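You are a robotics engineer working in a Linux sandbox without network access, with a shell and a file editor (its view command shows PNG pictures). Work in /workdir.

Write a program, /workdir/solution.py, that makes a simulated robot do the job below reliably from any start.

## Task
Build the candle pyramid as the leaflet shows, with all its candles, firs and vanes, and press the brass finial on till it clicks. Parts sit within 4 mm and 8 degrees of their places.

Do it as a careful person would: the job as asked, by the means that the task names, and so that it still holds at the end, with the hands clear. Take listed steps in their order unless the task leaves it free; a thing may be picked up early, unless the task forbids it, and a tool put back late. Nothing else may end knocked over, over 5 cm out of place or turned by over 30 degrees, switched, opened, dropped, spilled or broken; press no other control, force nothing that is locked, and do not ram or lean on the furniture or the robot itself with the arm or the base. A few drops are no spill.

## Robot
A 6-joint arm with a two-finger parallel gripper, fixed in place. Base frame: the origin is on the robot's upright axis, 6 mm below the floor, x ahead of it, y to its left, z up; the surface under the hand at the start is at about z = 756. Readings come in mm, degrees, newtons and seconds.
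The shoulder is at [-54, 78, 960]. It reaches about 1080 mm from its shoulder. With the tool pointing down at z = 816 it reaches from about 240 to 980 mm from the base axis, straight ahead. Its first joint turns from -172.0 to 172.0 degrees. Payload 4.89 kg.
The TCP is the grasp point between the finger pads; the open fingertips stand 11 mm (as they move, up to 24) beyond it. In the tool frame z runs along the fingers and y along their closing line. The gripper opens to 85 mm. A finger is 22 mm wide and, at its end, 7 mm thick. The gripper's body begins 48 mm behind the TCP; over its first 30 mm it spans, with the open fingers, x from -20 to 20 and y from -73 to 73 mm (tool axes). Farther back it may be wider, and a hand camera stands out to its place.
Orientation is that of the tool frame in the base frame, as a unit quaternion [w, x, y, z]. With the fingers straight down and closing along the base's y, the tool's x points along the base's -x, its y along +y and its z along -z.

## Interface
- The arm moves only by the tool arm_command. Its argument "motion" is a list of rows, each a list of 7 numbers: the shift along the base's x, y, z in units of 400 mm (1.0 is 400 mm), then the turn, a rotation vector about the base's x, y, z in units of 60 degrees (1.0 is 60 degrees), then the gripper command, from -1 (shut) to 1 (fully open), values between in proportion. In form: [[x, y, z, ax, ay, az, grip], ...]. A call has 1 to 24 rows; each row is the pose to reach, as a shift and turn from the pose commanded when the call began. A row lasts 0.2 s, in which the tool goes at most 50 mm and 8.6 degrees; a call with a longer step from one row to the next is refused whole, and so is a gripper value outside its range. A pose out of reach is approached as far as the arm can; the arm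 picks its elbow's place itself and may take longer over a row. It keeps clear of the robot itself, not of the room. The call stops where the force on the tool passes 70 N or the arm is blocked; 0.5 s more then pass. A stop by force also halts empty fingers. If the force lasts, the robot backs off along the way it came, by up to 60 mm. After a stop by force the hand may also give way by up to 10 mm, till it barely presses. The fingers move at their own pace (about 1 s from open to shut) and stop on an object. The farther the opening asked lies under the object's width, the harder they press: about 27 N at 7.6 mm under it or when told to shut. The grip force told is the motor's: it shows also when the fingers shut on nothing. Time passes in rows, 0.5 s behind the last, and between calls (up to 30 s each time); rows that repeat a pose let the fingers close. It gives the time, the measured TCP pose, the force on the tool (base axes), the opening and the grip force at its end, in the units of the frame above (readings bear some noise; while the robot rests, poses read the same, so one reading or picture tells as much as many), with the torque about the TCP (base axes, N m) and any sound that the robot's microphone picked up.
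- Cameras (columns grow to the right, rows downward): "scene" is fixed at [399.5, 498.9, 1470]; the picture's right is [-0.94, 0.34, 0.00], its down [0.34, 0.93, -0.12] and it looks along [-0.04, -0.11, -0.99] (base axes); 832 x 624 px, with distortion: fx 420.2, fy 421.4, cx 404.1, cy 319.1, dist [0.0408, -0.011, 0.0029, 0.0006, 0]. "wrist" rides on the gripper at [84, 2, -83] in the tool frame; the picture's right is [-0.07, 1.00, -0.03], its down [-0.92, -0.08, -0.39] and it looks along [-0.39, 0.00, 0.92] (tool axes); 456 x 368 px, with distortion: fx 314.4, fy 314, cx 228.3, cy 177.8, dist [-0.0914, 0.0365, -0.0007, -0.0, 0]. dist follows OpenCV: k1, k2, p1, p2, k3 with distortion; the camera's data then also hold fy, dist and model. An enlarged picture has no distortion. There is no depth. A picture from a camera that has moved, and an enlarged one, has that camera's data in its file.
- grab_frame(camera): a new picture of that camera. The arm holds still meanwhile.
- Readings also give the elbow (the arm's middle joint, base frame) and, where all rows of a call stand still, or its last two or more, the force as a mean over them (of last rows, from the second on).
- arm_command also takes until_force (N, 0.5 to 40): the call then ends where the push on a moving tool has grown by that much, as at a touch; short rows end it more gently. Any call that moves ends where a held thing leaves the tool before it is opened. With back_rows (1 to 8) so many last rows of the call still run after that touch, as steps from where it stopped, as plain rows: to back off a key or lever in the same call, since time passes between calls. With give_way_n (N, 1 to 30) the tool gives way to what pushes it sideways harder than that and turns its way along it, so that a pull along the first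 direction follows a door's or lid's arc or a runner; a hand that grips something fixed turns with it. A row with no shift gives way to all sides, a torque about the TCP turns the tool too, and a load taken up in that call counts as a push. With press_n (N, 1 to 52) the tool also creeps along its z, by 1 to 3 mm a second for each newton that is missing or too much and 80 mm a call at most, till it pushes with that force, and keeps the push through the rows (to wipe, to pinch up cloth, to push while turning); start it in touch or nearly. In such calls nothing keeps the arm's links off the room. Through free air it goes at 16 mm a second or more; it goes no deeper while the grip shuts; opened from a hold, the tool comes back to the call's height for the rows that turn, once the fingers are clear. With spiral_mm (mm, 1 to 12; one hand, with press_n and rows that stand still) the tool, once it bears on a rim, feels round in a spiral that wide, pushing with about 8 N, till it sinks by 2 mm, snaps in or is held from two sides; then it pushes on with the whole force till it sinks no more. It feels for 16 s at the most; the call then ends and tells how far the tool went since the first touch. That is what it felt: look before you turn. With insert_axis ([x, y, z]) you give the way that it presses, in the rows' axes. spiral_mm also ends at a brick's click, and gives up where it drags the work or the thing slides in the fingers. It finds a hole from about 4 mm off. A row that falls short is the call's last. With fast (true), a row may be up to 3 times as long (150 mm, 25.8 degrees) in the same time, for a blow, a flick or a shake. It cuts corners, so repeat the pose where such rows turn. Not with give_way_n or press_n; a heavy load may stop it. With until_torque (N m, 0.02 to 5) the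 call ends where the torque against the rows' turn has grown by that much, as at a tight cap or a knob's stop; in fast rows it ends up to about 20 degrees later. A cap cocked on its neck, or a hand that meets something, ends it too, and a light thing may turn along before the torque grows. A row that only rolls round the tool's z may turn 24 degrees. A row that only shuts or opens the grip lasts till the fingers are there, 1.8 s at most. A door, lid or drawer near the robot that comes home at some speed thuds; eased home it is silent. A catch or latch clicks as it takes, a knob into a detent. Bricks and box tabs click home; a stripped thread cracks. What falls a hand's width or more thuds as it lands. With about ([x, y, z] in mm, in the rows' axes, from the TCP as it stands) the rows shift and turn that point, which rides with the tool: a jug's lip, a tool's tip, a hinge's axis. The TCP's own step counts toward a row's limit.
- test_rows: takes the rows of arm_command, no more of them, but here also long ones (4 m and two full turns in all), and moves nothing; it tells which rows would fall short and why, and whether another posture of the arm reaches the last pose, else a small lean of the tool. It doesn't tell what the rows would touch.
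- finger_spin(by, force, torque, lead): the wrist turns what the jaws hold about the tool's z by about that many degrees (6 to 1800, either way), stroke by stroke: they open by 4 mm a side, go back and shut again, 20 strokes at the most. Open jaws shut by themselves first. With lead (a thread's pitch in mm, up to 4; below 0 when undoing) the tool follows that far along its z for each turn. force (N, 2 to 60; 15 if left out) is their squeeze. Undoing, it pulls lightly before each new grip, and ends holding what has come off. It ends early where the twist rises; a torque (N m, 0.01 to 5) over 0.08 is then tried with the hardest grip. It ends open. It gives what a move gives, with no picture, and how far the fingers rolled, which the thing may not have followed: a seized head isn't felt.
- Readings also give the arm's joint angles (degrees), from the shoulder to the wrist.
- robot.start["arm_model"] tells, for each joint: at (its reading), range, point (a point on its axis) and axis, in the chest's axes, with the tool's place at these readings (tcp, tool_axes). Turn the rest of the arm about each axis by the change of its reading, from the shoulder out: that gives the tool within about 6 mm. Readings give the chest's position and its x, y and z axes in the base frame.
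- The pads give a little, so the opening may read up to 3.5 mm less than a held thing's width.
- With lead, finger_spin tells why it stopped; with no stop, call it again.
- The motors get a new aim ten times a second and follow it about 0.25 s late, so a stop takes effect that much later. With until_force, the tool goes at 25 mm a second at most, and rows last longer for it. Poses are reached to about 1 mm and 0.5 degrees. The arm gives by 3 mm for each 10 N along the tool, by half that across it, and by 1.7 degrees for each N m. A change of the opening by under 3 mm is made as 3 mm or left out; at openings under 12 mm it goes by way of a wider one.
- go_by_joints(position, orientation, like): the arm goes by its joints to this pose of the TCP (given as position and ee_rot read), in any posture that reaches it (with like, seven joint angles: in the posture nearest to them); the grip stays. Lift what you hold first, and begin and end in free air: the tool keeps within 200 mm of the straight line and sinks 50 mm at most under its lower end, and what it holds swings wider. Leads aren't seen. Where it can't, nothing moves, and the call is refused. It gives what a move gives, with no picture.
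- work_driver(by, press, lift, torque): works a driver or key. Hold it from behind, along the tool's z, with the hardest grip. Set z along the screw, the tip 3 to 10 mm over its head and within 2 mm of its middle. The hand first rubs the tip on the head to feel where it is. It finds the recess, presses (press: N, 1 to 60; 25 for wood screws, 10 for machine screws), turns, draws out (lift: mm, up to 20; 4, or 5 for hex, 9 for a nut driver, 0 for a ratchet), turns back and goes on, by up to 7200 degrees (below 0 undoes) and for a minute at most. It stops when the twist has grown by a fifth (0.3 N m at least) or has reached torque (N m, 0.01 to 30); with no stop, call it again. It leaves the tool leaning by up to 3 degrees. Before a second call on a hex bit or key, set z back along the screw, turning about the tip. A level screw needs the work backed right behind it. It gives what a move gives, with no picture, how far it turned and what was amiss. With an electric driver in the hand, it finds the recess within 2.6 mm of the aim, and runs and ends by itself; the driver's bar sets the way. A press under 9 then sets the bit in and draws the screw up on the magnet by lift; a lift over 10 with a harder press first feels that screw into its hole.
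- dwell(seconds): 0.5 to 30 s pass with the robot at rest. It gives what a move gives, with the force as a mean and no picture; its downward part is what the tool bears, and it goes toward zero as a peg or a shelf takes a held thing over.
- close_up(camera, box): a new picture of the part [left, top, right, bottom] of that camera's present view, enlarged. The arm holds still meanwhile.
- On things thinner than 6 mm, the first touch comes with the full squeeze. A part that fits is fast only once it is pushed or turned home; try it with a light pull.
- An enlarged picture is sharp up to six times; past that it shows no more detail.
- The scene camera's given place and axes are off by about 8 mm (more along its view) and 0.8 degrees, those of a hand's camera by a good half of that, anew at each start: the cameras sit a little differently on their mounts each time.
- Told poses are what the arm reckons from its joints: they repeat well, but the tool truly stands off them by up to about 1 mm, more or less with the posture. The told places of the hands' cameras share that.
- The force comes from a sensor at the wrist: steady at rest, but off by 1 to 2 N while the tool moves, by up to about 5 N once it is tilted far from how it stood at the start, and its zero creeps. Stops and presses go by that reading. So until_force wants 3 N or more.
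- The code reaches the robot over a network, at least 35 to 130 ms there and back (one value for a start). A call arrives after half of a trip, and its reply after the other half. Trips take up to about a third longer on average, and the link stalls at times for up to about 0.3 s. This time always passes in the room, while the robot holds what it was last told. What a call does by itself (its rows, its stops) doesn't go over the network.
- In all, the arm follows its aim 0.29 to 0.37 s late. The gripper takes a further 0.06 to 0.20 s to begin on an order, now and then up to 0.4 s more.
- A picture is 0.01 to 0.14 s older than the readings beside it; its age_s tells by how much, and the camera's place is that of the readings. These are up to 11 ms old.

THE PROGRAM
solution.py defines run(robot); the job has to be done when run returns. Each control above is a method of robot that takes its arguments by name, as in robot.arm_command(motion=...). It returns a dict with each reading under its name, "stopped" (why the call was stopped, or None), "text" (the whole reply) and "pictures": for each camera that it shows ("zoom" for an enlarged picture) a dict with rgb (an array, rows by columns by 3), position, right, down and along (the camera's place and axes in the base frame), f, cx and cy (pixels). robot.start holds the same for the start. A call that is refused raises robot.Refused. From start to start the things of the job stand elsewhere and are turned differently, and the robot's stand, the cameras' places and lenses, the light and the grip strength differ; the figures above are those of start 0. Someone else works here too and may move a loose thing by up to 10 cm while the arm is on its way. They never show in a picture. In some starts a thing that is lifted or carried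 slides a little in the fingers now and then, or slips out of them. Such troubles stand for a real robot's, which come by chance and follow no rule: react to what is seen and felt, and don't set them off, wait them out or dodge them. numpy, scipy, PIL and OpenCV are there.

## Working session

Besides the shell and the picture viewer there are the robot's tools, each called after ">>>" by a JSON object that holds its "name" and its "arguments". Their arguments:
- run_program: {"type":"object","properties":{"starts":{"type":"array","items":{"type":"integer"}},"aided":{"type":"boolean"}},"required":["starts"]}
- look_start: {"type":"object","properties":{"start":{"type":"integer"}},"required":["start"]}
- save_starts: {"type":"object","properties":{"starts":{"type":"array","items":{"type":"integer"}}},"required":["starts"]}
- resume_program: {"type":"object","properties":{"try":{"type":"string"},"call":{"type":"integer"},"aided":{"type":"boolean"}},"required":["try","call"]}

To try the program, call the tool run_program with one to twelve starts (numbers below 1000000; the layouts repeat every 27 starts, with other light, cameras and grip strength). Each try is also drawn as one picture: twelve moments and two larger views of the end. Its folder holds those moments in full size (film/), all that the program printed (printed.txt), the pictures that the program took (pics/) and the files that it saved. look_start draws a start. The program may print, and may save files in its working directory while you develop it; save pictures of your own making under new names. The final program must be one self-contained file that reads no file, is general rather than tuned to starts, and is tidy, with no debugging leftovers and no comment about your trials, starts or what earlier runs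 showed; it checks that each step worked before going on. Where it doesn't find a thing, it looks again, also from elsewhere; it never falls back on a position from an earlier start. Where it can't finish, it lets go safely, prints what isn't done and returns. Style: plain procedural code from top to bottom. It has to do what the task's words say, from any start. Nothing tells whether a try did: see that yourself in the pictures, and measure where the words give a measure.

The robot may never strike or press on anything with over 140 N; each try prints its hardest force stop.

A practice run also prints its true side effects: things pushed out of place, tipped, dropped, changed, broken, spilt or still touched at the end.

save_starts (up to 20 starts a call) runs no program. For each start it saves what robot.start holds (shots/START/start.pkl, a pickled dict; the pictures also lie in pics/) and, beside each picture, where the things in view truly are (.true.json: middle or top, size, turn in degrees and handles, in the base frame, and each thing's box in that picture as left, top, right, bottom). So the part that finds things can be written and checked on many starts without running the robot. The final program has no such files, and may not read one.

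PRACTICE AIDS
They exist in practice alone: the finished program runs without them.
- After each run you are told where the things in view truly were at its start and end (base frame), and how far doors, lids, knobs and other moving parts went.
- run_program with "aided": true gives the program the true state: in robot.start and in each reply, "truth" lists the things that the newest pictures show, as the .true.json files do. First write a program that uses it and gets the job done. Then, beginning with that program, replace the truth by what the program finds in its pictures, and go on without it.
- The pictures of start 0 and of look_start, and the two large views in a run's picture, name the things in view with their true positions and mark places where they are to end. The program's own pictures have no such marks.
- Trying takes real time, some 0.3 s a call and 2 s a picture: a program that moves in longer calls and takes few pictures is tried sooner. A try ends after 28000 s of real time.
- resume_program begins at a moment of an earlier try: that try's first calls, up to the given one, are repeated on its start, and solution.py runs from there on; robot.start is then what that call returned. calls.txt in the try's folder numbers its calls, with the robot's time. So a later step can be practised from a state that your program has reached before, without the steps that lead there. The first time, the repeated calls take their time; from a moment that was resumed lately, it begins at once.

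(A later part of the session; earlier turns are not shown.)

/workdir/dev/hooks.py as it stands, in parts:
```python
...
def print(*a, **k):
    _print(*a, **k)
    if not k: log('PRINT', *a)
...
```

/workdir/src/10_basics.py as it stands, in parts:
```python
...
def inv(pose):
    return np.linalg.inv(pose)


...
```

View /workdir/dev/a.png

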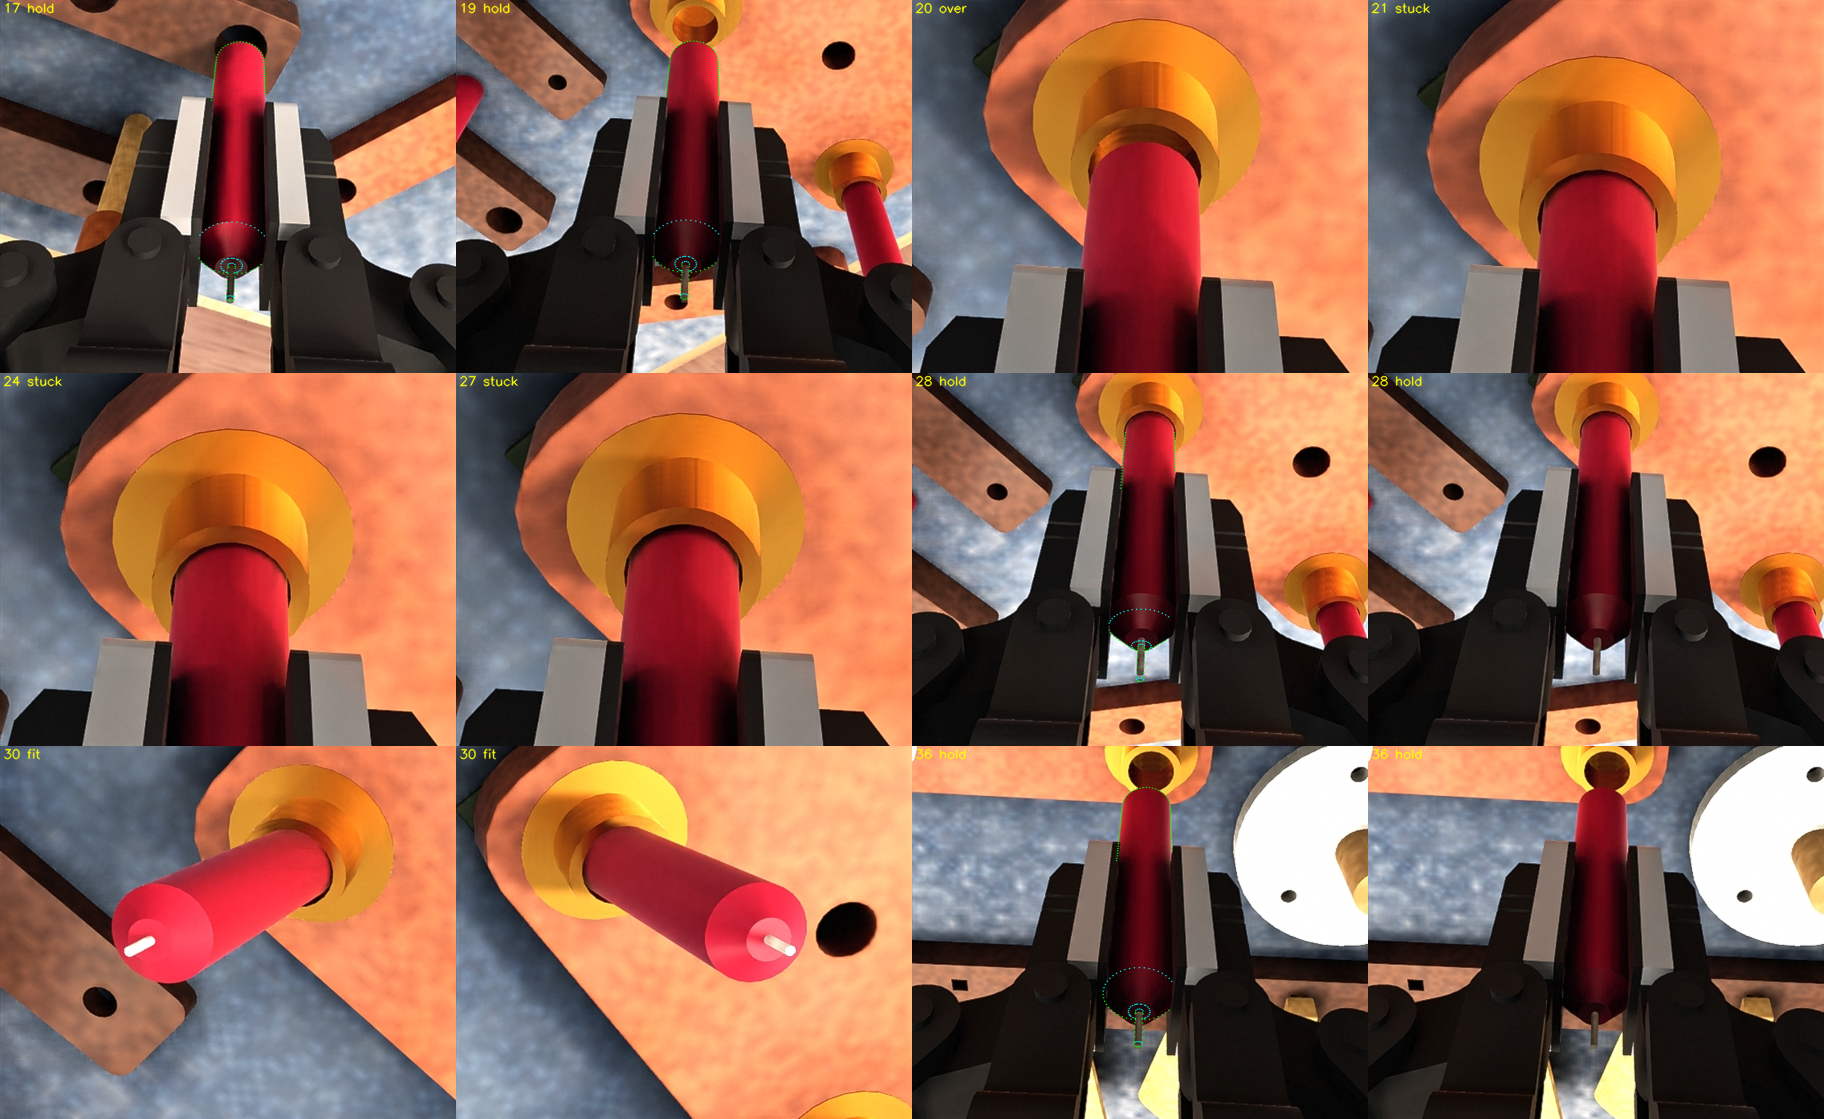

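```bash
cd /workdir && grep -v "fit candle" runs/012_start113/log.txt | grep -v "until_force': 6" | cut -c1-200 | sed -n 38,175p; tail -30 runs/012_start113/calls.txt | cut -c1-300
```

```text
[207|262|c128]   mv {'until_force': 5} [644.5 429.7 837.7] F [0.6 0.7 0. ] w 13.7 stopped in row 15: the force on the tool changed by as much  
[207|262|c128] insert candle 0 0 touched True height -1.01
[215|271|c134] seated candle [-0.07  0.21 -1.48] tilt 0.3 yaw -13.8
[215|271|c134] ===== candle
[218|273|c136] #27 fit shaft 1 d[-0.11 -0.1  -0.03] r[0.  0.2 0. ] s0.50 m0.27 n11 tilt0.2 z0.3
[218|273|c136] #28 fit finial 1 d[-2.56  0.24 -0.41] r[-0.4 -0.2  0.8] s0.23 m0.30 n28 tilt56.0 z4.5
[223|278|c140] plan candle [222. -71.  40.] cost 2 w 13.8 lean 0 seat 1 tip [ 0.   0.  35.2]
[233|285|c145]   mv {'until_force': 5} [761.2 341.6 819.5] F [ 1.05 -0.16 -0.06] w 21.1  
[237|293|c148] #31 hold d[ 0.2  -0.04  0.01] r[0.3 0.  0.2] s0.66 | slid d[ 0.73 -0.06 -0.55] r[ 0.3 -0.3  0.2] s0.68  m0.66
[241|299|c150] #32 fit base 1 d[-0.07  0.01 -0.  ] r[-0. -0.  0.] s0.67 m0.67 n49 tilt0.0 z18.0
[241|299|c151] #33 hold d[-0.15 -0.22 -0.01] r[ 0.1 -0.2 -0.2] s0.61 | slid d[-2.28 -0.13  2.24] r[ 0.2  1.3 -0.2] s0.63  m0.61
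[244|303|c154] #34 over
[246|308|c155]   mv {'until_force': 3.5} [476.3 553.  849.3] F [ 0.49  0.27 -0.26] w 13.7  
[250|324|c156]   mv {'until_force': 5} [476.6 552.2 837.4] F [ 1.1 -0.6  0.1] w 13.7 stopped in row 15: the force on the tool changed by as much  
[250|324|c156] insert candle 0 0 touched True height -1.11
[258|332|c162] seated candle [-0.08  0.16 -1.48] tilt 0.5 yaw 29.1
[258|332|c162] ===== turntable
[266|339|c168] #36 fit turntable 2 d[ 0.17 -0.12 -0.12] r[ 0.6 -0.2  0.4] s0.90 m0.90 n104 tilt0.2 z-0.1
[266|339|c168] plan turntable [-104. -123.   17.] cost 4 w 20.7 lean 0 seat 0 tip [ 0.  -0.  11.7]
[271|342|c171] #37 fit turntable 1 d[ 0.26 -0.04  0.01] r[-0. -0. -0.] s0.90 m0.90 n51 tilt0.2 z-0.1
[276|345|c173]   mv {'until_force': 5} [431.9 340.8 795.6] F [ 1.53 -0.03 -0.31] w 27.4  
[279|354|c176] #38 hold d[ 0.3  -0.5   0.02] r[ 0.1  0.1 -0. ] s0.92 | slid d[ 0.32 -0.51  0.05] r[0.1 0.1 0. ] s0.92  m0.92
[283|360|c178] #39 fit base 1 d[-0.28  0.18 -0.01] r[ 0. -0.  0.] s0.85 m0.85 n30 tilt0.0 z18.0
[283|360|c179] #40 hold d[-0.14 -0.01 -0.03] r[ 0.1 -0.  -0.1] s0.90 | slid d[-0.12 -0.01 -0.11] r[ 0.1 -0.  -0.1] s0.90  m0.89
[286|365|c182] #41 over
[289|371|c183]   mv {'until_force': 3.5} [560.2 491.4 825.5] F [ 1.08 -0.15 -0.66] w 20.7  
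[292|380|c184]   mv {'until_force': 5} [560.2 491.4 816.4] F [ 0.3 -0.1 -0.5] w 20.7 stopped in row 14: the force on the tool changed by as much  
[292|380|c184] insert turntable 0 0 touched True height -0.05
[301|389|c190] #42 fit turntable 2 d[-0.09 -0.03  0.14] r[-0.1  0.2 -0.1] s0.87 m0.87 n104 tilt0.1 z21.1
[301|389|c190] seated turntable [-0.15 -0.39  0.09] tilt 0.1 yaw 119.5
[301|389|c190] ===== fir
[313|399|c196] #43 fit fir 2 d[-0.15 -0.45  0.38] r[ 1.1  0.6 -1.7] s0.68 m0.85 n119 tilt0.2 z-7.7
[313|400|c196] plan fir [ 266. -184.   20.] cost 10 w 22.7 lean 0 seat 1 tip [ 0.  -0.   8.8]
[319|404|c199] #44 fit fir 1 d[ 0.25 -0.03 -0.  ] r[-0. -0. -0.] s0.66 m0.82 n60 tilt0.2 z-7.7
[325|408|c201]   mv {'until_force': 5} [787.  223.5 786. ] F [ 0.4   0.28 -0.47] w 30.3  
[328|412|c204] #45 hold d[ 0.06 -0.41  0.01] r[ 0.3 -0.1  0.2] s0.80 | slid d[-0.04 -0.41  0.14] r[ 0.3 -0.   0.2] s0.81  m1.00
[334|418|c206] #46 fit turntable 1 d[ 0.33 -0.15  0.01] r[ 0. -0. -0.] s0.93 m0.93 n50 tilt0.1 z21.1
[334|418|c207] #47 hold d[-0.2  -0.04 -0.01] r[0.1 0.1 0.1] s0.63 | slid d[-0.4  -0.03  0.17] r[0.  0.4 0.1] s0.65  m0.71
[336|422|c210] #48 over
[340|425|c211]   mv {'until_force': 3.5} [537.6 463.8 819.3] F [ 0.42 -0.74 -0.05] w 22.6  
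[342|433|c212]   mv {'until_force': 5} [538.  463.7 814. ] F [ 1.9  -0.08  5.4 ] w 22.6 stopped in row 10: the force on the tool changed by as much  
[342|433|c212] insert fir 0 0 touched True height -1.72
[351|442|c218] #49 fit fir 2 d[0.33 0.7  1.44] r[ 0.4  0.4 -1.6] s0.65 m0.82 n119 tilt0.2 z22.0
[351|442|c218] seated fir [ 0.64  0.78 -0.29] tilt 0.2 yaw 103.4
[351|442|c218] ===== fir
[355|446|c220] #50 fit pillar 1 d[0. 0. 0.] r[0. 0. 0.] s0.00 m0.00 n0 tilt0.1 z0.8
[355|446|c220] #51 fit finial 1 d[ 0.15 -2.37  0.1 ] r[ 0.4  0.2 -0.7] s0.20 m0.28 n22 tilt55.2 z4.8
[360|451|c224] #52 fit fir 2 d[-0.21 -0.26  1.87] r[0.4 0.7 0.1] s0.62 m0.78 n119 tilt0.1 z0.2
[360|451|c224] plan fir [ 130. -121.   27.] cost 10 w 22.7 lean 0 seat 2 tip [0.  0.  8.8]
[365|455|c227] #53 fit fir 1 d[0.01 0.09 0.01] r[-0.  0.  0.] s0.67 m0.84 n59 tilt0.1 z0.2
[371|458|c229]   mv {'until_force': 5} [664.  306.8 793.5] F [ 1.5  -0.5   0.25] w 30.0  
[374|466|c232] #54 hold d[-0.04 -0.08  0.01] r[-0.  -0.3  0.1] s0.69 | slid d[-0.46 -0.07  0.52] r[ 0.  -0.1  0.2] s0.71  m0.86
[378|470|c234] #55 fit turntable 1 d[0.34 0.22 0.01] r[ 0.  -0.   0.5] s0.91 m0.91 n53 tilt0.1 z21.1
[378|471|c235] #56 hold d[-0.43 -0.09 -0.03] r[ 0.1  0.1 -0.1] s0.76 | slid d[-0.71 -0.08  0.27] r[ 0.1  0.3 -0. ] s0.77  m0.95
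[380|474|c238] #57 over
[383|477|c239]   mv {'until_force': 3.5} [594.4 485.6 819.8] F [ 1.56 -1.04 -0.04] w 22.6  
[385|483|c240]   mv {'until_force': 5} [595.7 486.3 814.6] F [ 0.8 -1.4  0.9] w 22.6 stopped in row 10: the force on the tool changed by as much  
[385|483|c240] insert fir 0 0 touched True height -0.74
[394|492|c246] #58 fit fir 2 d[-1.1   0.04  0.34] r[-0.   0.  -1.2] s0.61 m0.77 n119 tilt0.1 z21.9
[394|492|c246] seated fir [-0.63  0.43 -0.4 ] tilt 0.1 yaw 13.7
[394|492|c246] ===== fir
[399|496|c248] #59 fit shaft 1 d[0. 0. 0.] r[0. 0. 0.] s0.00 m0.00 n0 tilt0.2 z0.3
[404|500|c252] #60 fit fir 2 d[ 0.11 -0.01  0.06] r[0.4 0.4 0.4] s0.61 m0.77 n119 tilt0.0 z0.1
[404|501|c252] plan fir [ 231. -155.   27.] cost 11 w 22.7 lean 0 seat 0 tip [0.  0.  8.8]
[409|504|c255] #61 fit fir 1 d[ 0.02 -0.03  0.01] r[-0.  0.  0.] s0.62 m0.78 n60 tilt0.0 z0.1
[415|508|c257]   mv {'until_force': 5} [758.2 257.6 793.2] F [ 1.18 -0.61 -0.04] w 30.0  
[419|517|c260] #62 hold d[-0.22 -0.77 -0.02] r[ 0.4 -0.1  0.2] s0.63 | slid d[-0.22 -0.78 -0.05] r[ 0.5 -0.2  0.2] s0.66  m0.79
[423|522|c262] #63 fit turntable 1 d[-0.6   0.62 -0.  ] r[-0.  -0.   0.3] s0.90 m0.90 n52 tilt0.1 z21.1
[423|523|c263] #64 hold d[-0.69  0.18 -0.05] r[ 0.1  0.1 -0.3] s0.58 | slid d[-1.09  0.2   0.31] r[ 0.1  0.2 -0.3] s0.62  m0.71
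[426|526|c266] #65 over
[429|529|c267]   mv {'until_force': 3.5} [547.6 523.1 819.5] F [ 0.72 -1.13  0.12] w 21.8  
[431|535|c268]   mv {'until_force': 5} [547.7 522.8 813.9] F [ 0.7 -0.7  0.9] w 21.8 stopped in row 9: the force on the tool changed by as much a 
[431|535|c268] insert fir 0 0 touched True height -1.40
[440|544|c274] #66 fit fir 2 d[-0.16 -0.83  1.46] r[-0.3 -0.1  0.4] s0.68 m0.84 n119 tilt0.1 z22.4
[440|544|c274] seated fir [-0.01 -0.99  0.05] tilt 0.1 yaw 0.1
[440|544|c274] ===== shaft
[445|549|c276] #67 fit finial 1 d[2.23 0.   0.25] r[ 0.1  0.2 -0.8] s0.24 m0.22 n18 tilt55.6 z5.1
[448|552|c280] #68 fit shaft 2 d[ 0.24 -0.   -0.63] r[-0.1  0.2  0.5] s0.80 m0.80 n101 tilt0.1 z-0.3
[448|553|c280] plan shaft [289.  22.  70.] cost 2 w 9.9 lean 0 seat 0 tip [ 0.   0.  78.6]
[452|556|c283] #69 fit shaft 1 d[0.11 0.04 0.  ] r[-0.  0.  0.] s0.79 m0.79 n50 tilt0.1 z-0.3
[460|561|c285]   mv {'until_force': 5} [842.2 423.  862.5] F [ 0.56 -0.94  0.49] w 16.6  
[464|570|c288] #70 hold d[-0.15 -0.71 -0.01] r[0.2 0.1 0.1] s0.79 | slid d[-0.81 -0.68  0.79] r[0.2 0.5 0.1] s0.82  m0.79
[468|575|c290] #71 fit turntable 1 d[ 0.24 -0.99  0.  ] r[ 0.  -0.  -1.6] s0.85 m0.85 n50 tilt0.1 z21.1
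[468|576|c291] #72 hold d[-0.05 -0.27  0.  ] r[ 0.1 -0.1 -0.4] s0.71 | slid d[-1.15 -0.24  1.8 ] r[ 0.1  0.2 -0.5] s0.75  m0.71
[470|579|c294] #73 over
[473|583|c295]   mv {'until_force': 3.5} [559.7 490.7 914.1] F [ 0.25 -0.53  0.14] w 9.6  
[478|601|c296]   mv {'until_force': 5} [559.7 490.8 898.7] F [ 0.7 -0.4  0.3] w 9.6 stopped in row 20: the force on the tool changed by as much  
[478|601|c296] insert shaft 0 0 touched True height 1.19
[485|613|c302] #74 fit shaft 2 d[-0.04  0.08  0.6 ] r[0.3 0.3 0.8] s0.76 m0.76 n98 tilt0.1 z36.9
[485|613|c302] seated shaft [-0.04 -0.01  1.79] tilt 0.1 yaw 15.9
[485|613|c302] ===== pillar
[492|620|c308] #75 fit pillar 2 d[ 0.38  0.23 -0.68] r[0.  0.2 0.6] s0.46 m0.57 n96 tilt0.1 z0.2
[492|621|c308] plan pillar [295. -58.  64.] cost 2 w 18.3 lean 0 seat 1 tip [ 0.   0.  65.8]
[495|623|c311] #76 fit pillar 1 d[-0.03 -0.15  0.01] r[0.  0.1 0. ] s0.49 m0.62 n49 tilt0.1 z0.2
[502|627|c313]   mv {'until_force': 5} [836.1 343.1 850.7] F [ 0.9  -0.67  0.19] w 25.2  
[505|636|c316] #77 hold d[-0.07  0.06 -0.02] r[0.3 0.1 0.1] s0.54 | slid d[ 0.46  0.05 -0.78] r[ 0.3 -0.3  0.1] s0.54  m0.68
[512|643|c319] #78 fit base 1 d[ 0.43 -0.1   0.  ] r[ 0.  -0.  -0.1] s0.53 m0.53 n50 tilt0.0 z18.0
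[512|644|c320] #79 hold d[-0.59 -0.07 -0.07] r[-0.   0.1 -0.3] s0.49 | slid d[ 0.02 -0.06 -1.21] r[-0.1 -0.4 -0.3] s0.55 SLID m0.69
[515|647|c323] #80 over
[517|653|c324]   mv {'until_force': 3.5} [494.4 501.5 866.6] F [ 0.9 -1.2 -0.4] w 17.8 stopped in row 8: the force on the tool changed by as much a 
[517|653|c324] insert pillar 0 0 touched True height 13.57
[517|653|c325] #81 stuck
[518|656|c327] #82 hold d[0.39 0.   0.04] r[-0.1 -0.1  0.2] s0.55 | slid d[0.44 0.   0.19] r[-0.   0.   0.2] s0.58  m0.68
[521|658|c330] #83 over
[524|661|c331]   mv {'until_force': 3.5} [495.1 502.3 864.1] F [ 0.93 -0.17 -0.34] w 17.8  
[527|670|c332]   mv {'until_force': 5} [495.  502.4 853.6] F [ 1.3 -0.2 -0.5] w 17.8 stopped in row 15: the force on the tool changed by as much  
[527|670|c332] insert pillar 0 0 touched True height 0.53
[534|680|c338] #84 fit pillar 2 d[-0.24  0.27 -1.03] r[ 0.2  0.1 -1.2] s0.47 m0.58 n95 tilt0.1 z3.2
[534|680|c338] seated pillar [-0.28  0.29 -0.5 ] tilt 0.1 yaw -1.2
[534|680|c338] ===== pillar
[541|686|c344] #85 fit pillar 2 d[ 0.24 -0.07 -0.42] r[ 0.2  0.2 -0.2] s0.49 m0.61 n96 tilt0.1 z0.3
[541|687|c344] plan pillar [ 296. -117.   64.] cost 2 w 18.3 lean 0 seat 0 tip [ 0.   0.  65.8]
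[544|690|c347] #86 fit pillar 1 d[-0.02 -0.14  0.01] r[ 0.  0. -0.] s0.48 m0.60 n49 tilt0.2 z0.3
[551|694|c349]   mv {'until_force': 5} [827.2 284.2 850.3] F [ 0.5  -0.73 -0.15] w 25.2  
[555|703|c352] #87 hold d[-0.21 -0.01 -0.03] r[-0.   0.1 -0.2] s0.59 | slid d[ 0.25 -0.03 -0.76] r[-0.1 -0.2 -0.4] s0.62  m0.73
[557|707|c354] #88 fit base 1 d[-0.46  0.06  0.  ] r[ 0. -0.  0.] s0.67 m0.67 n51 tilt0.0 z18.0
[557|707|c355] #89 hold d[ 0.31 -0.11  0.03] r[ 0.2 -0.1 -0.2] s0.55 | slid d[ 0.4  -0.14  0.03] r[ 0.2 -0.2 -0.2] s0.56  m0.68
[560|710|c358] #90 over
[563|717|c359]   mv {'until_force': 3.5} [626.8 480.5 865.4] F [ 0.81 -0.7  -0.78] w 17.8  
[567|729|c360]   mv {'until_force': 5} [627.  481.1 853.6] F [ 0.8 -1.5 -0.5] w 17.8 stopped in row 17: the force on the tool changed by as much  
[567|729|c360] insert pillar 0 0 touched True height -0.17
[574|739|c366] #91 fit pillar 2 d[-0.48  0.54 -0.06] r[-0.  -0.2 -0.1] s0.46 m0.57 n95 tilt0.1 z3.5
[574|739|c366] seated pillar [-0.32  0.65 -0.23] tilt 0.1 yaw 30.1
[574|739|c366] ===== crossbar
[586|755|c372] #92 fit crossbar 2 d[ 0.19 -0.45  0.38] r[-2.7 -0.4  0.1] s0.89 m0.89 n104 tilt0.2 z0.7
[586|759|c372] plan crossbar [234.  95.   7.] cost 5 w 25.4 lean 0 seat 0 tip [0.  0.  1.9]
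[593|764|c375] #93 fit crossbar 1 d[-0.14 -0.02  0.01] r[-0.   0.1 -0. ] s0.89 m0.89 n58 tilt0.2 z0.7
[598|767|c377]   mv {'until_force': 5} [799.2 502.7 787.4] F [ 0.59 -0.83 -0.82] w 32.6  
[602|775|c380] #94 hold d[-0.09 -0.83 -0.01] r[-0.2  0.1 -0.2] s0.83 | slid d[-0.09 -0.83 -0.15] r[-0.3  0.2 -0.2] s0.82  m0.83
[605|781|c382] #95 fit pillar 1 d[0. 0. 0.] r[0. 0. 0.] s0.00 m0.00 n0 tilt0.1 z3.5
[605|782|c383] #96 fit shaft 1 d[0. 0. 0.] r[0. 0. 0.] s0.00 m0.00 n0 tilt0.1 z36.9
[605|782|c384] #97 fit pillar 1 d[0. 0. 0.] r[0. 0. 0.] s0.00 m0.00 n0 tilt0.1 z3.2
[605|783|c385] #98 hold d[-0.17 -0.11  0.  ] r[-0.2  0.   0. ] s0.70 | slid d[-0.29 -0.1   0.11] r[-0.3  0.   0.1] s0.72  m0.70
[608|786|c388] #99 over
[611|789|c389]   mv {'until_force': 3.5} [559.2 492.8 959.4] F [ 0.51 -0.9   0.35] w 25.5  
[616|795|c390]   mv {'until_force': 5} [559.6 492.6 938.2] F [ 0.8 -0.5  0. ] w 25.5  
[617|801|c391]   mv {'until_force': 5} [559.7 493.3 936.8] F [ 0.6 -0.9  0.5] w 25.5 stopped in row 7: the force on the tool changed by as much a 
[617|801|c391] insert crossbar 0 0 touched True height 33.38
762 1253.6 s arm_command
763 1253.7 s close_up
764 1254.9 s arm_command
765 1256.6 s arm_command
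766 1258.6 s arm_command
767 1262.5 s arm_command
768 1262.6 s close_up
769 1264.4 s arm_command
770 1264.5 s close_up
771 1268.0 s arm_command
772 1271.2 s arm_command
773 1271.2 s close_up
774 1273.1 s arm_command
775 1273.2 s close_up
776 1290.4 s arm_command
777 1290.5 s close_up
778 1291.9 s arm_command
779 1292.0 s close_up
780 1293.9 s arm_command
781 1293.9 s close_up
782 1296.8 s arm_command
783 1299.5 s arm_command
784 1299.6 s close_up
785 1301.7 s arm_command
786 1304.9 s arm_command
787 1306.5 s arm_command
788 1308.4 s arm_command
789 1308.4 s close_up
790 1310.1 s arm_command
791 1310.8 s close_up
```

```bash
cd /workdir && cat > solution.py <<'EOF'
import numpy as np
from scipy.spatial.transform import Rotation
np.set_printoptions(suppress=True, precision=2, linewidth=200)
def run(robot):
    st = dict(p=np.array(robot.start['position']), c=np.array(robot.start['position']))
    f = open('log.txt', 'w')
    def mv(tag, d, n=1, rest=1, **o):
        d = np.array(d, float)
        rows = [[*(d * min(k, n) / n / 400), 0, 0, 0, 1] for k in range(1, n + rest + 1)]
        r = robot.arm_command(motion=rows, **o)
        p = np.array(r['position']); st['c'] = st['c'] + d
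        R = Rotation.from_quat(np.roll(r['ee_rot'], -1)) * Rotation.from_quat([0, 1, 0, 0]).inv()
        print(tag, d, 'step err', (p - st['p'] - d).round(2), 'cum', (p - st['c']).round(2), 'rot', R.as_rotvec(degrees=True), 'F', np.array(r.get('mean force', r['force'])), file=f)
        st['p'] = p
    mv('big', [350, -50, -100], 10)
    for k in range(3): mv('zero', [0, 0, 0])
    for k in range(4): mv('down3', [0, 0, -3])
    for k in range(4): mv('creep5', [0, 0, -5], 9, 2, until_force=5)
    mv('up', [0, 0, 32], 2)
    for k in range(3): mv('creep12', [0, 0, -12], 12, 2, until_force=5)
    mv('up', [0, 0, 36], 2)
    for k in range(3): mv('creep12/4', [0, 0, -12], 4, 2, until_force=5)
    mv('up', [0, 0, 36], 2)
    for k in range(3): mv('plain12', [0, 0, -12], 12, 2)
    for d in (0.3, 0.3, 0.3, -0.3, -0.3, 0.6, -0.6, 1, -1): mv('x', [d, 0, 0])
    for d in (0.3, 0.3, -0.3, -0.3, 0.6, -0.6): mv('y', [0, d, 0])
    for k in range(2):
        mv('side', [60, 0, 0], 2); mv('zero', [0, 0, 0]); mv('down', [0, 0, -15], 2); mv('d1', [0, 0, -1]);mv('d1', [0, 0, -1]); mv('d2', [0, 0, -2]); mv('up', [-60, 0, 19], 2)
    f.close()
EOF
```

```text
(no output)
```

>>> {"name": "run_program", "arguments": {"starts": [122], "aided": true}}

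```text
start 122: the program ran to its end; ended at 89 s after 53 calls; force stops 0; side effects: none; picture: runs/013_start122/film.png
truly, at the start (base frame, mm): red pyramid candle middle [692.0, 271.0, 792.0], turned 12.0 degrees; red pyramid candle middle [703.0, 314.0, 792.0], turned -56.0 degrees; red pyramid candle middle [686.0, 359.0, 792.0], turned 47.0 degrees; red pyramid candle middle [725.0, 398.0, 792.0], turned -68.0 degrees; white turntable middle [374.0, 383.0, 774.0], turned -120.0 degrees; green peg fir middle [588.0, 268.0, 784.0], turned 13.0 degrees; green peg fir middle [430.0, 262.0, 776.0], turned -83.0 degrees; green peg fir middle [858.0, 345.0, 776.0], turned -17.0 degrees; pyramid shaft middle [767.0, 371.0, 824.0], turned 86.0 degrees; turned pillar middle [773.0, 308.0, 818.0], turned -14.0 degrees; turned pillar middle [760.0, 254.0, 818.0], turned 151.0 degrees; pyramid crossbar middle [730.0, 484.0, 764.0], turned -45.0 degrees; vane hub middle [495.0, 351.0, 766.0], turned 171.0 degrees; pyramid vane middle [256.0, 378.0, 771.0], turned 166.0 degrees; pyramid vane middle [267.0, 423.0, 771.0], turned 166.0 degrees; pyramid vane middle [279.0, 468.0, 771.0], turned 166.0 degrees
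truly, at the end (base frame, mm): red pyramid candle middle [692.0, 271.0, 792.0], turned 12.0 degrees; red pyramid candle middle [703.0, 314.0, 792.0], turned -56.0 degrees; red pyramid candle middle [686.0, 359.0, 792.0], turned 47.0 degrees; red pyramid candle middle [725.0, 398.0, 792.0], turned -68.0 degrees; white turntable middle [374.0, 383.0, 774.0], turned -120.0 degrees; green peg fir middle [588.0, 268.0, 784.0], turned 13.0 degrees; green peg fir middle [430.0, 262.0, 776.0], turned -83.0 degrees; green peg fir middle [858.0, 345.0, 776.0], turned -17.0 degrees; pyramid shaft middle [767.0, 371.0, 824.0], turned 86.0 degrees; turned pillar middle [773.0, 308.0, 818.0], turned -14.0 degrees; turned pillar middle [760.0, 254.0, 818.0], turned 151.0 degrees; pyramid crossbar middle [730.0, 484.0, 764.0], turned -45.0 degrees; vane hub middle [495.0, 351.0, 766.0], turned 171.0 degrees; pyramid vane middle [256.0, 378.0, 771.0], turned 166.0 degrees; pyramid vane middle [267.0, 423.0, 771.0], turned 166.0 degrees; pyramid vane middle [279.0, 468.0, 771.0], turned 166.0 degrees
```

```bash
cd /workdir && cat runs/013*/log.txt
```

```text
big [ 350.  -50. -100.] step err [-0.3 -0.3  0. ] cum [-0.3 -0.3  0. ] rot [0. 0. 0.] F [ 0.2  0.1 -0.2]
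zero [0. 0. 0.] step err [-0.3  0.3  0.1] cum [-0.6  0.   0.1] rot [0. 0. 0.] F [ 0.03  0.08 -0.16]
zero [0. 0. 0.] step err [0. 0. 0.] cum [-0.6  0.   0.1] rot [0. 0. 0.] F [ 0.05  0.08 -0.13]
zero [0. 0. 0.] step err [0. 0. 0.] cum [-0.6  0.   0.1] rot [0. 0. 0.] F [ 0.01  0.06 -0.14]
down3 [ 0.  0. -3.] step err [ 0.3 -0.2 -0.2] cum [-0.3 -0.2 -0.1] rot [0. 0. 0.] F [-0.1 -0.1  0. ]
down3 [ 0.  0. -3.] step err [ 0.   0.  -0.1] cum [-0.3 -0.2 -0.2] rot [0. 0. 0.] F [ 0.  -0.1  0.5]
down3 [ 0.  0. -3.] step err [-0.1  0.1 -0.1] cum [-0.4 -0.1 -0.3] rot [0. 0. 0.] F [0.1 0.1 0.3]
down3 [ 0.  0. -3.] step err [ 0.2  0.1 -0.1] cum [-0.2  0.  -0.4] rot [0. 0. 0.] F [0.4 0.2 0.3]
creep5 [ 0.  0. -5.] step err [-0.3 -0.2  0.8] cum [-0.5 -0.2  0.4] rot [0. 0. 0.] F [0.34 0.   0.5 ]
creep5 [ 0.  0. -5.] step err [ 0.2  0.1 -0.5] cum [-0.3 -0.1 -0.1] rot [0. 0. 0.] F [ 0.4  -0.16  0.17]
creep5 [ 0.  0. -5.] step err [0.3 0.3 0. ] cum [ 0.   0.2 -0.1] rot [0. 0. 0.] F [ 0.39 -0.04  0.31]
creep5 [ 0.  0. -5.] step err [-0.1  0.   0.5] cum [-0.1  0.2  0.4] rot [0. 0. 0.] F [0.63 0.1  0.14]
up [ 0.  0. 32.] step err [-0.2  0.  -0.1] cum [-0.3  0.2  0.3] rot [0. 0. 0.] F [ 0.3 -0.1 -0.7]
creep12 [  0.   0. -12.] step err [ 0.1 -0.1 -0.4] cum [-0.2  0.1 -0.1] rot [0. 0. 0.] F [ 0.46 -0.02  0.15]
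creep12 [  0.   0. -12.] step err [0.1 0.  0.1] cum [-0.1  0.1  0. ] rot [0. 0. 0.] F [0.53 0.   0.29]
creep12 [  0.   0. -12.] step err [-0.2 -0.1  0.4] cum [-0.3  0.   0.4] rot [0. 0. 0.] F [0.34 0.23 0.08]
up [ 0.  0. 36.] step err [-0.1 -0.1 -0.6] cum [-0.4 -0.1 -0.2] rot [0. 0. 0.] F [ 0.5  0.3 -0.9]
creep12/4 [  0.   0. -12.] step err [0.  0.1 0.1] cum [-0.4  0.  -0.1] rot [0. 0. 0.] F [0.65 0.35 0.2 ]
creep12/4 [  0.   0. -12.] step err [0.1 0.  0.1] cum [-0.3  0.   0. ] rot [0. 0. 0.] F [0.3  0.08 0.4 ]
creep12/4 [  0.   0. -12.] step err [-0.3  0.1 -0.1] cum [-0.6  0.1 -0.1] rot [0. 0. 0.] F [0.43 0.26 0.2 ]
up [ 0.  0. 36.] step err [0.2 0.1 0. ] cum [-0.4  0.2 -0.1] rot [0. 0. 0.] F [ 0.3 -0.1 -0.7]
plain12 [  0.   0. -12.] step err [ 0.2 -0.2  0.3] cum [-0.2  0.   0.2] rot [0. 0. 0.] F [0.37 0.06 0.36]
plain12 [  0.   0. -12.] step err [0.  0.3 0.1] cum [-0.2  0.3  0.3] rot [0. 0. 0.] F [0.45 0.19 0.32]
plain12 [  0.   0. -12.] step err [-0.2 -0.2  0.1] cum [-0.4  0.1  0.4] rot [0. 0. 0.] F [ 0.41 -0.04  0.23]
x [0.3 0.  0. ] step err [-0.3  0.   0.1] cum [-0.7  0.1  0.5] rot [0. 0. 0.] F [0.5 0.2 0.1]
x [0.3 0.  0. ] step err [-0.3  0.   0. ] cum [-1.   0.1  0.5] rot [0. 0. 0.] F [0.4 0.  0.3]
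x [0.3 0.  0. ] step err [ 0.6 -0.2 -0.3] cum [-0.4 -0.1  0.2] rot [0. 0. 0.] F [0.5 0.4 0.2]
x [-0.3  0.   0. ] step err [0.3 0.  0.1] cum [-0.1 -0.1  0.3] rot [0. 0. 0.] F [0.2 0.  0.2]
x [-0.3  0.   0. ] step err [-0.5  0.2  0.2] cum [-0.6  0.1  0.5] rot [0. 0. 0.] F [-0.2  0.   0. ]
x [0.6 0.  0. ] step err [ 0.4 -0.4 -1.1] cum [-0.2 -0.3 -0.6] rot [0. 0. 0.] F [0.2 0.1 0.3]
x [-0.6  0.   0. ] step err [-0.4  0.4  0.1] cum [-0.6  0.1 -0.5] rot [0. 0. 0.] F [ 0.5 -0.2  0.5]
x [1. 0. 0.] step err [-0.3 -0.5  0. ] cum [-0.9 -0.4 -0.5] rot [0. 0. 0.] F [0.4 0.  0.3]
x [-1.  0.  0.] step err [0.3 0.6 0. ] cum [-0.6  0.2 -0.5] rot [0. 0. 0.] F [ 0.3  0.  -0.1]
y [0.  0.3 0. ] step err [ 0.  -0.4 -0.1] cum [-0.6 -0.2 -0.6] rot [0. 0. 0.] F [ 0.1  0.  -0.1]
y [0.  0.3 0. ] step err [0.5 0.7 0.1] cum [-0.1  0.5 -0.5] rot [0. 0. 0.] F [ 0.5 -0.2  0.2]
y [ 0.  -0.3  0. ] step err [0.  0.2 0.1] cum [-0.1  0.7 -0.4] rot [0. 0. 0.] F [0.5 0.  0. ]
y [ 0.  -0.3  0. ] step err [-0.6 -0.6  0. ] cum [-0.7  0.1 -0.4] rot [0. 0. 0.] F [ 0.6  0.  -0.2]
y [0.  0.6 0. ] step err [ 0.5  0.5 -0.1] cum [-0.2  0.6 -0.5] rot [0. 0. 0.] F [0.5 0.5 0.1]
y [ 0.  -0.6  0. ] step err [-0.5 -0.4  0.2] cum [-0.7  0.2 -0.3] rot [0. 0. 0.] F [ 0.3  0.  -0.4]
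side [60.  0.  0.] step err [ 0.3 -0.1  0. ] cum [-0.4  0.1 -0.3] rot [0. 0. 0.] F [ 0.   0.  -0.1]
zero [0. 0. 0.] step err [ 0.   0.  -0.1] cum [-0.4  0.1 -0.4] rot [0. 0. 0.] F [-0.16  0.11 -0.28]
down [  0.   0. -15.] step err [-0.1 -0.1  0.8] cum [-0.5  0.   0.4] rot [0. 0. 0.] F [0.2 0.2 0.4]
d1 [ 0.  0. -1.] step err [ 0.1  0.1 -0.3] cum [-0.4  0.1  0.1] rot [0. 0. 0.] F [0.1 0.2 0.4]
d1 [ 0.  0. -1.] step err [ 0.  -0.2  0.1] cum [-0.4 -0.1  0.2] rot [0. 0. 0.] F [0.3 0.1 0.2]
d2 [ 0.  0. -2.] step err [0.  0.2 0.1] cum [-0.4  0.1  0.3] rot [0. 0. 0.] F [0.4 0.5 0.3]
up [-60.   0.  19.] step err [ 0.   0.1 -0.7] cum [-0.4  0.2 -0.4] rot [ 0.   -0.11  0.  ] F [0.9 0.  0. ]
side [60.  0.  0.] step err [ 0.2 -0.5  0.6] cum [-0.2 -0.3  0.2] rot [0. 0. 0.] F [-0.3  0.   0.4]
zero [0. 0. 0.] step err [-0.2  0.1  0. ] cum [-0.4 -0.2  0.2] rot [0. 0. 0.] F [-0.27  0.18  0.12]
down [  0.   0. -15.] step err [ 0.   0.  -0.1] cum [-0.4 -0.2  0.1] rot [0. 0. 0.] F [0.6 0.  0.3]
d1 [ 0.  0. -1.] step err [-0.1  0.   0. ] cum [-0.5 -0.2  0.1] rot [0. 0. 0.] F [0.  0.3 0.3]
d1 [ 0.  0. -1.] step err [0.  0.  0.1] cum [-0.5 -0.2  0.2] rot [0. 0. 0.] F [0.4 0.3 0.5]
d2 [ 0.  0. -2.] step err [ 0.   0.  -0.2] cum [-0.5 -0.2  0. ] rot [0. 0. 0.] F [0.2 0.2 0.3]
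up [-60.   0.  19.] step err [0.1 0.5 0.3] cum [-0.4  0.3  0.3] rot [ 0.   -0.11  0.  ] F [ 0.8  0.3 -0.5]
```

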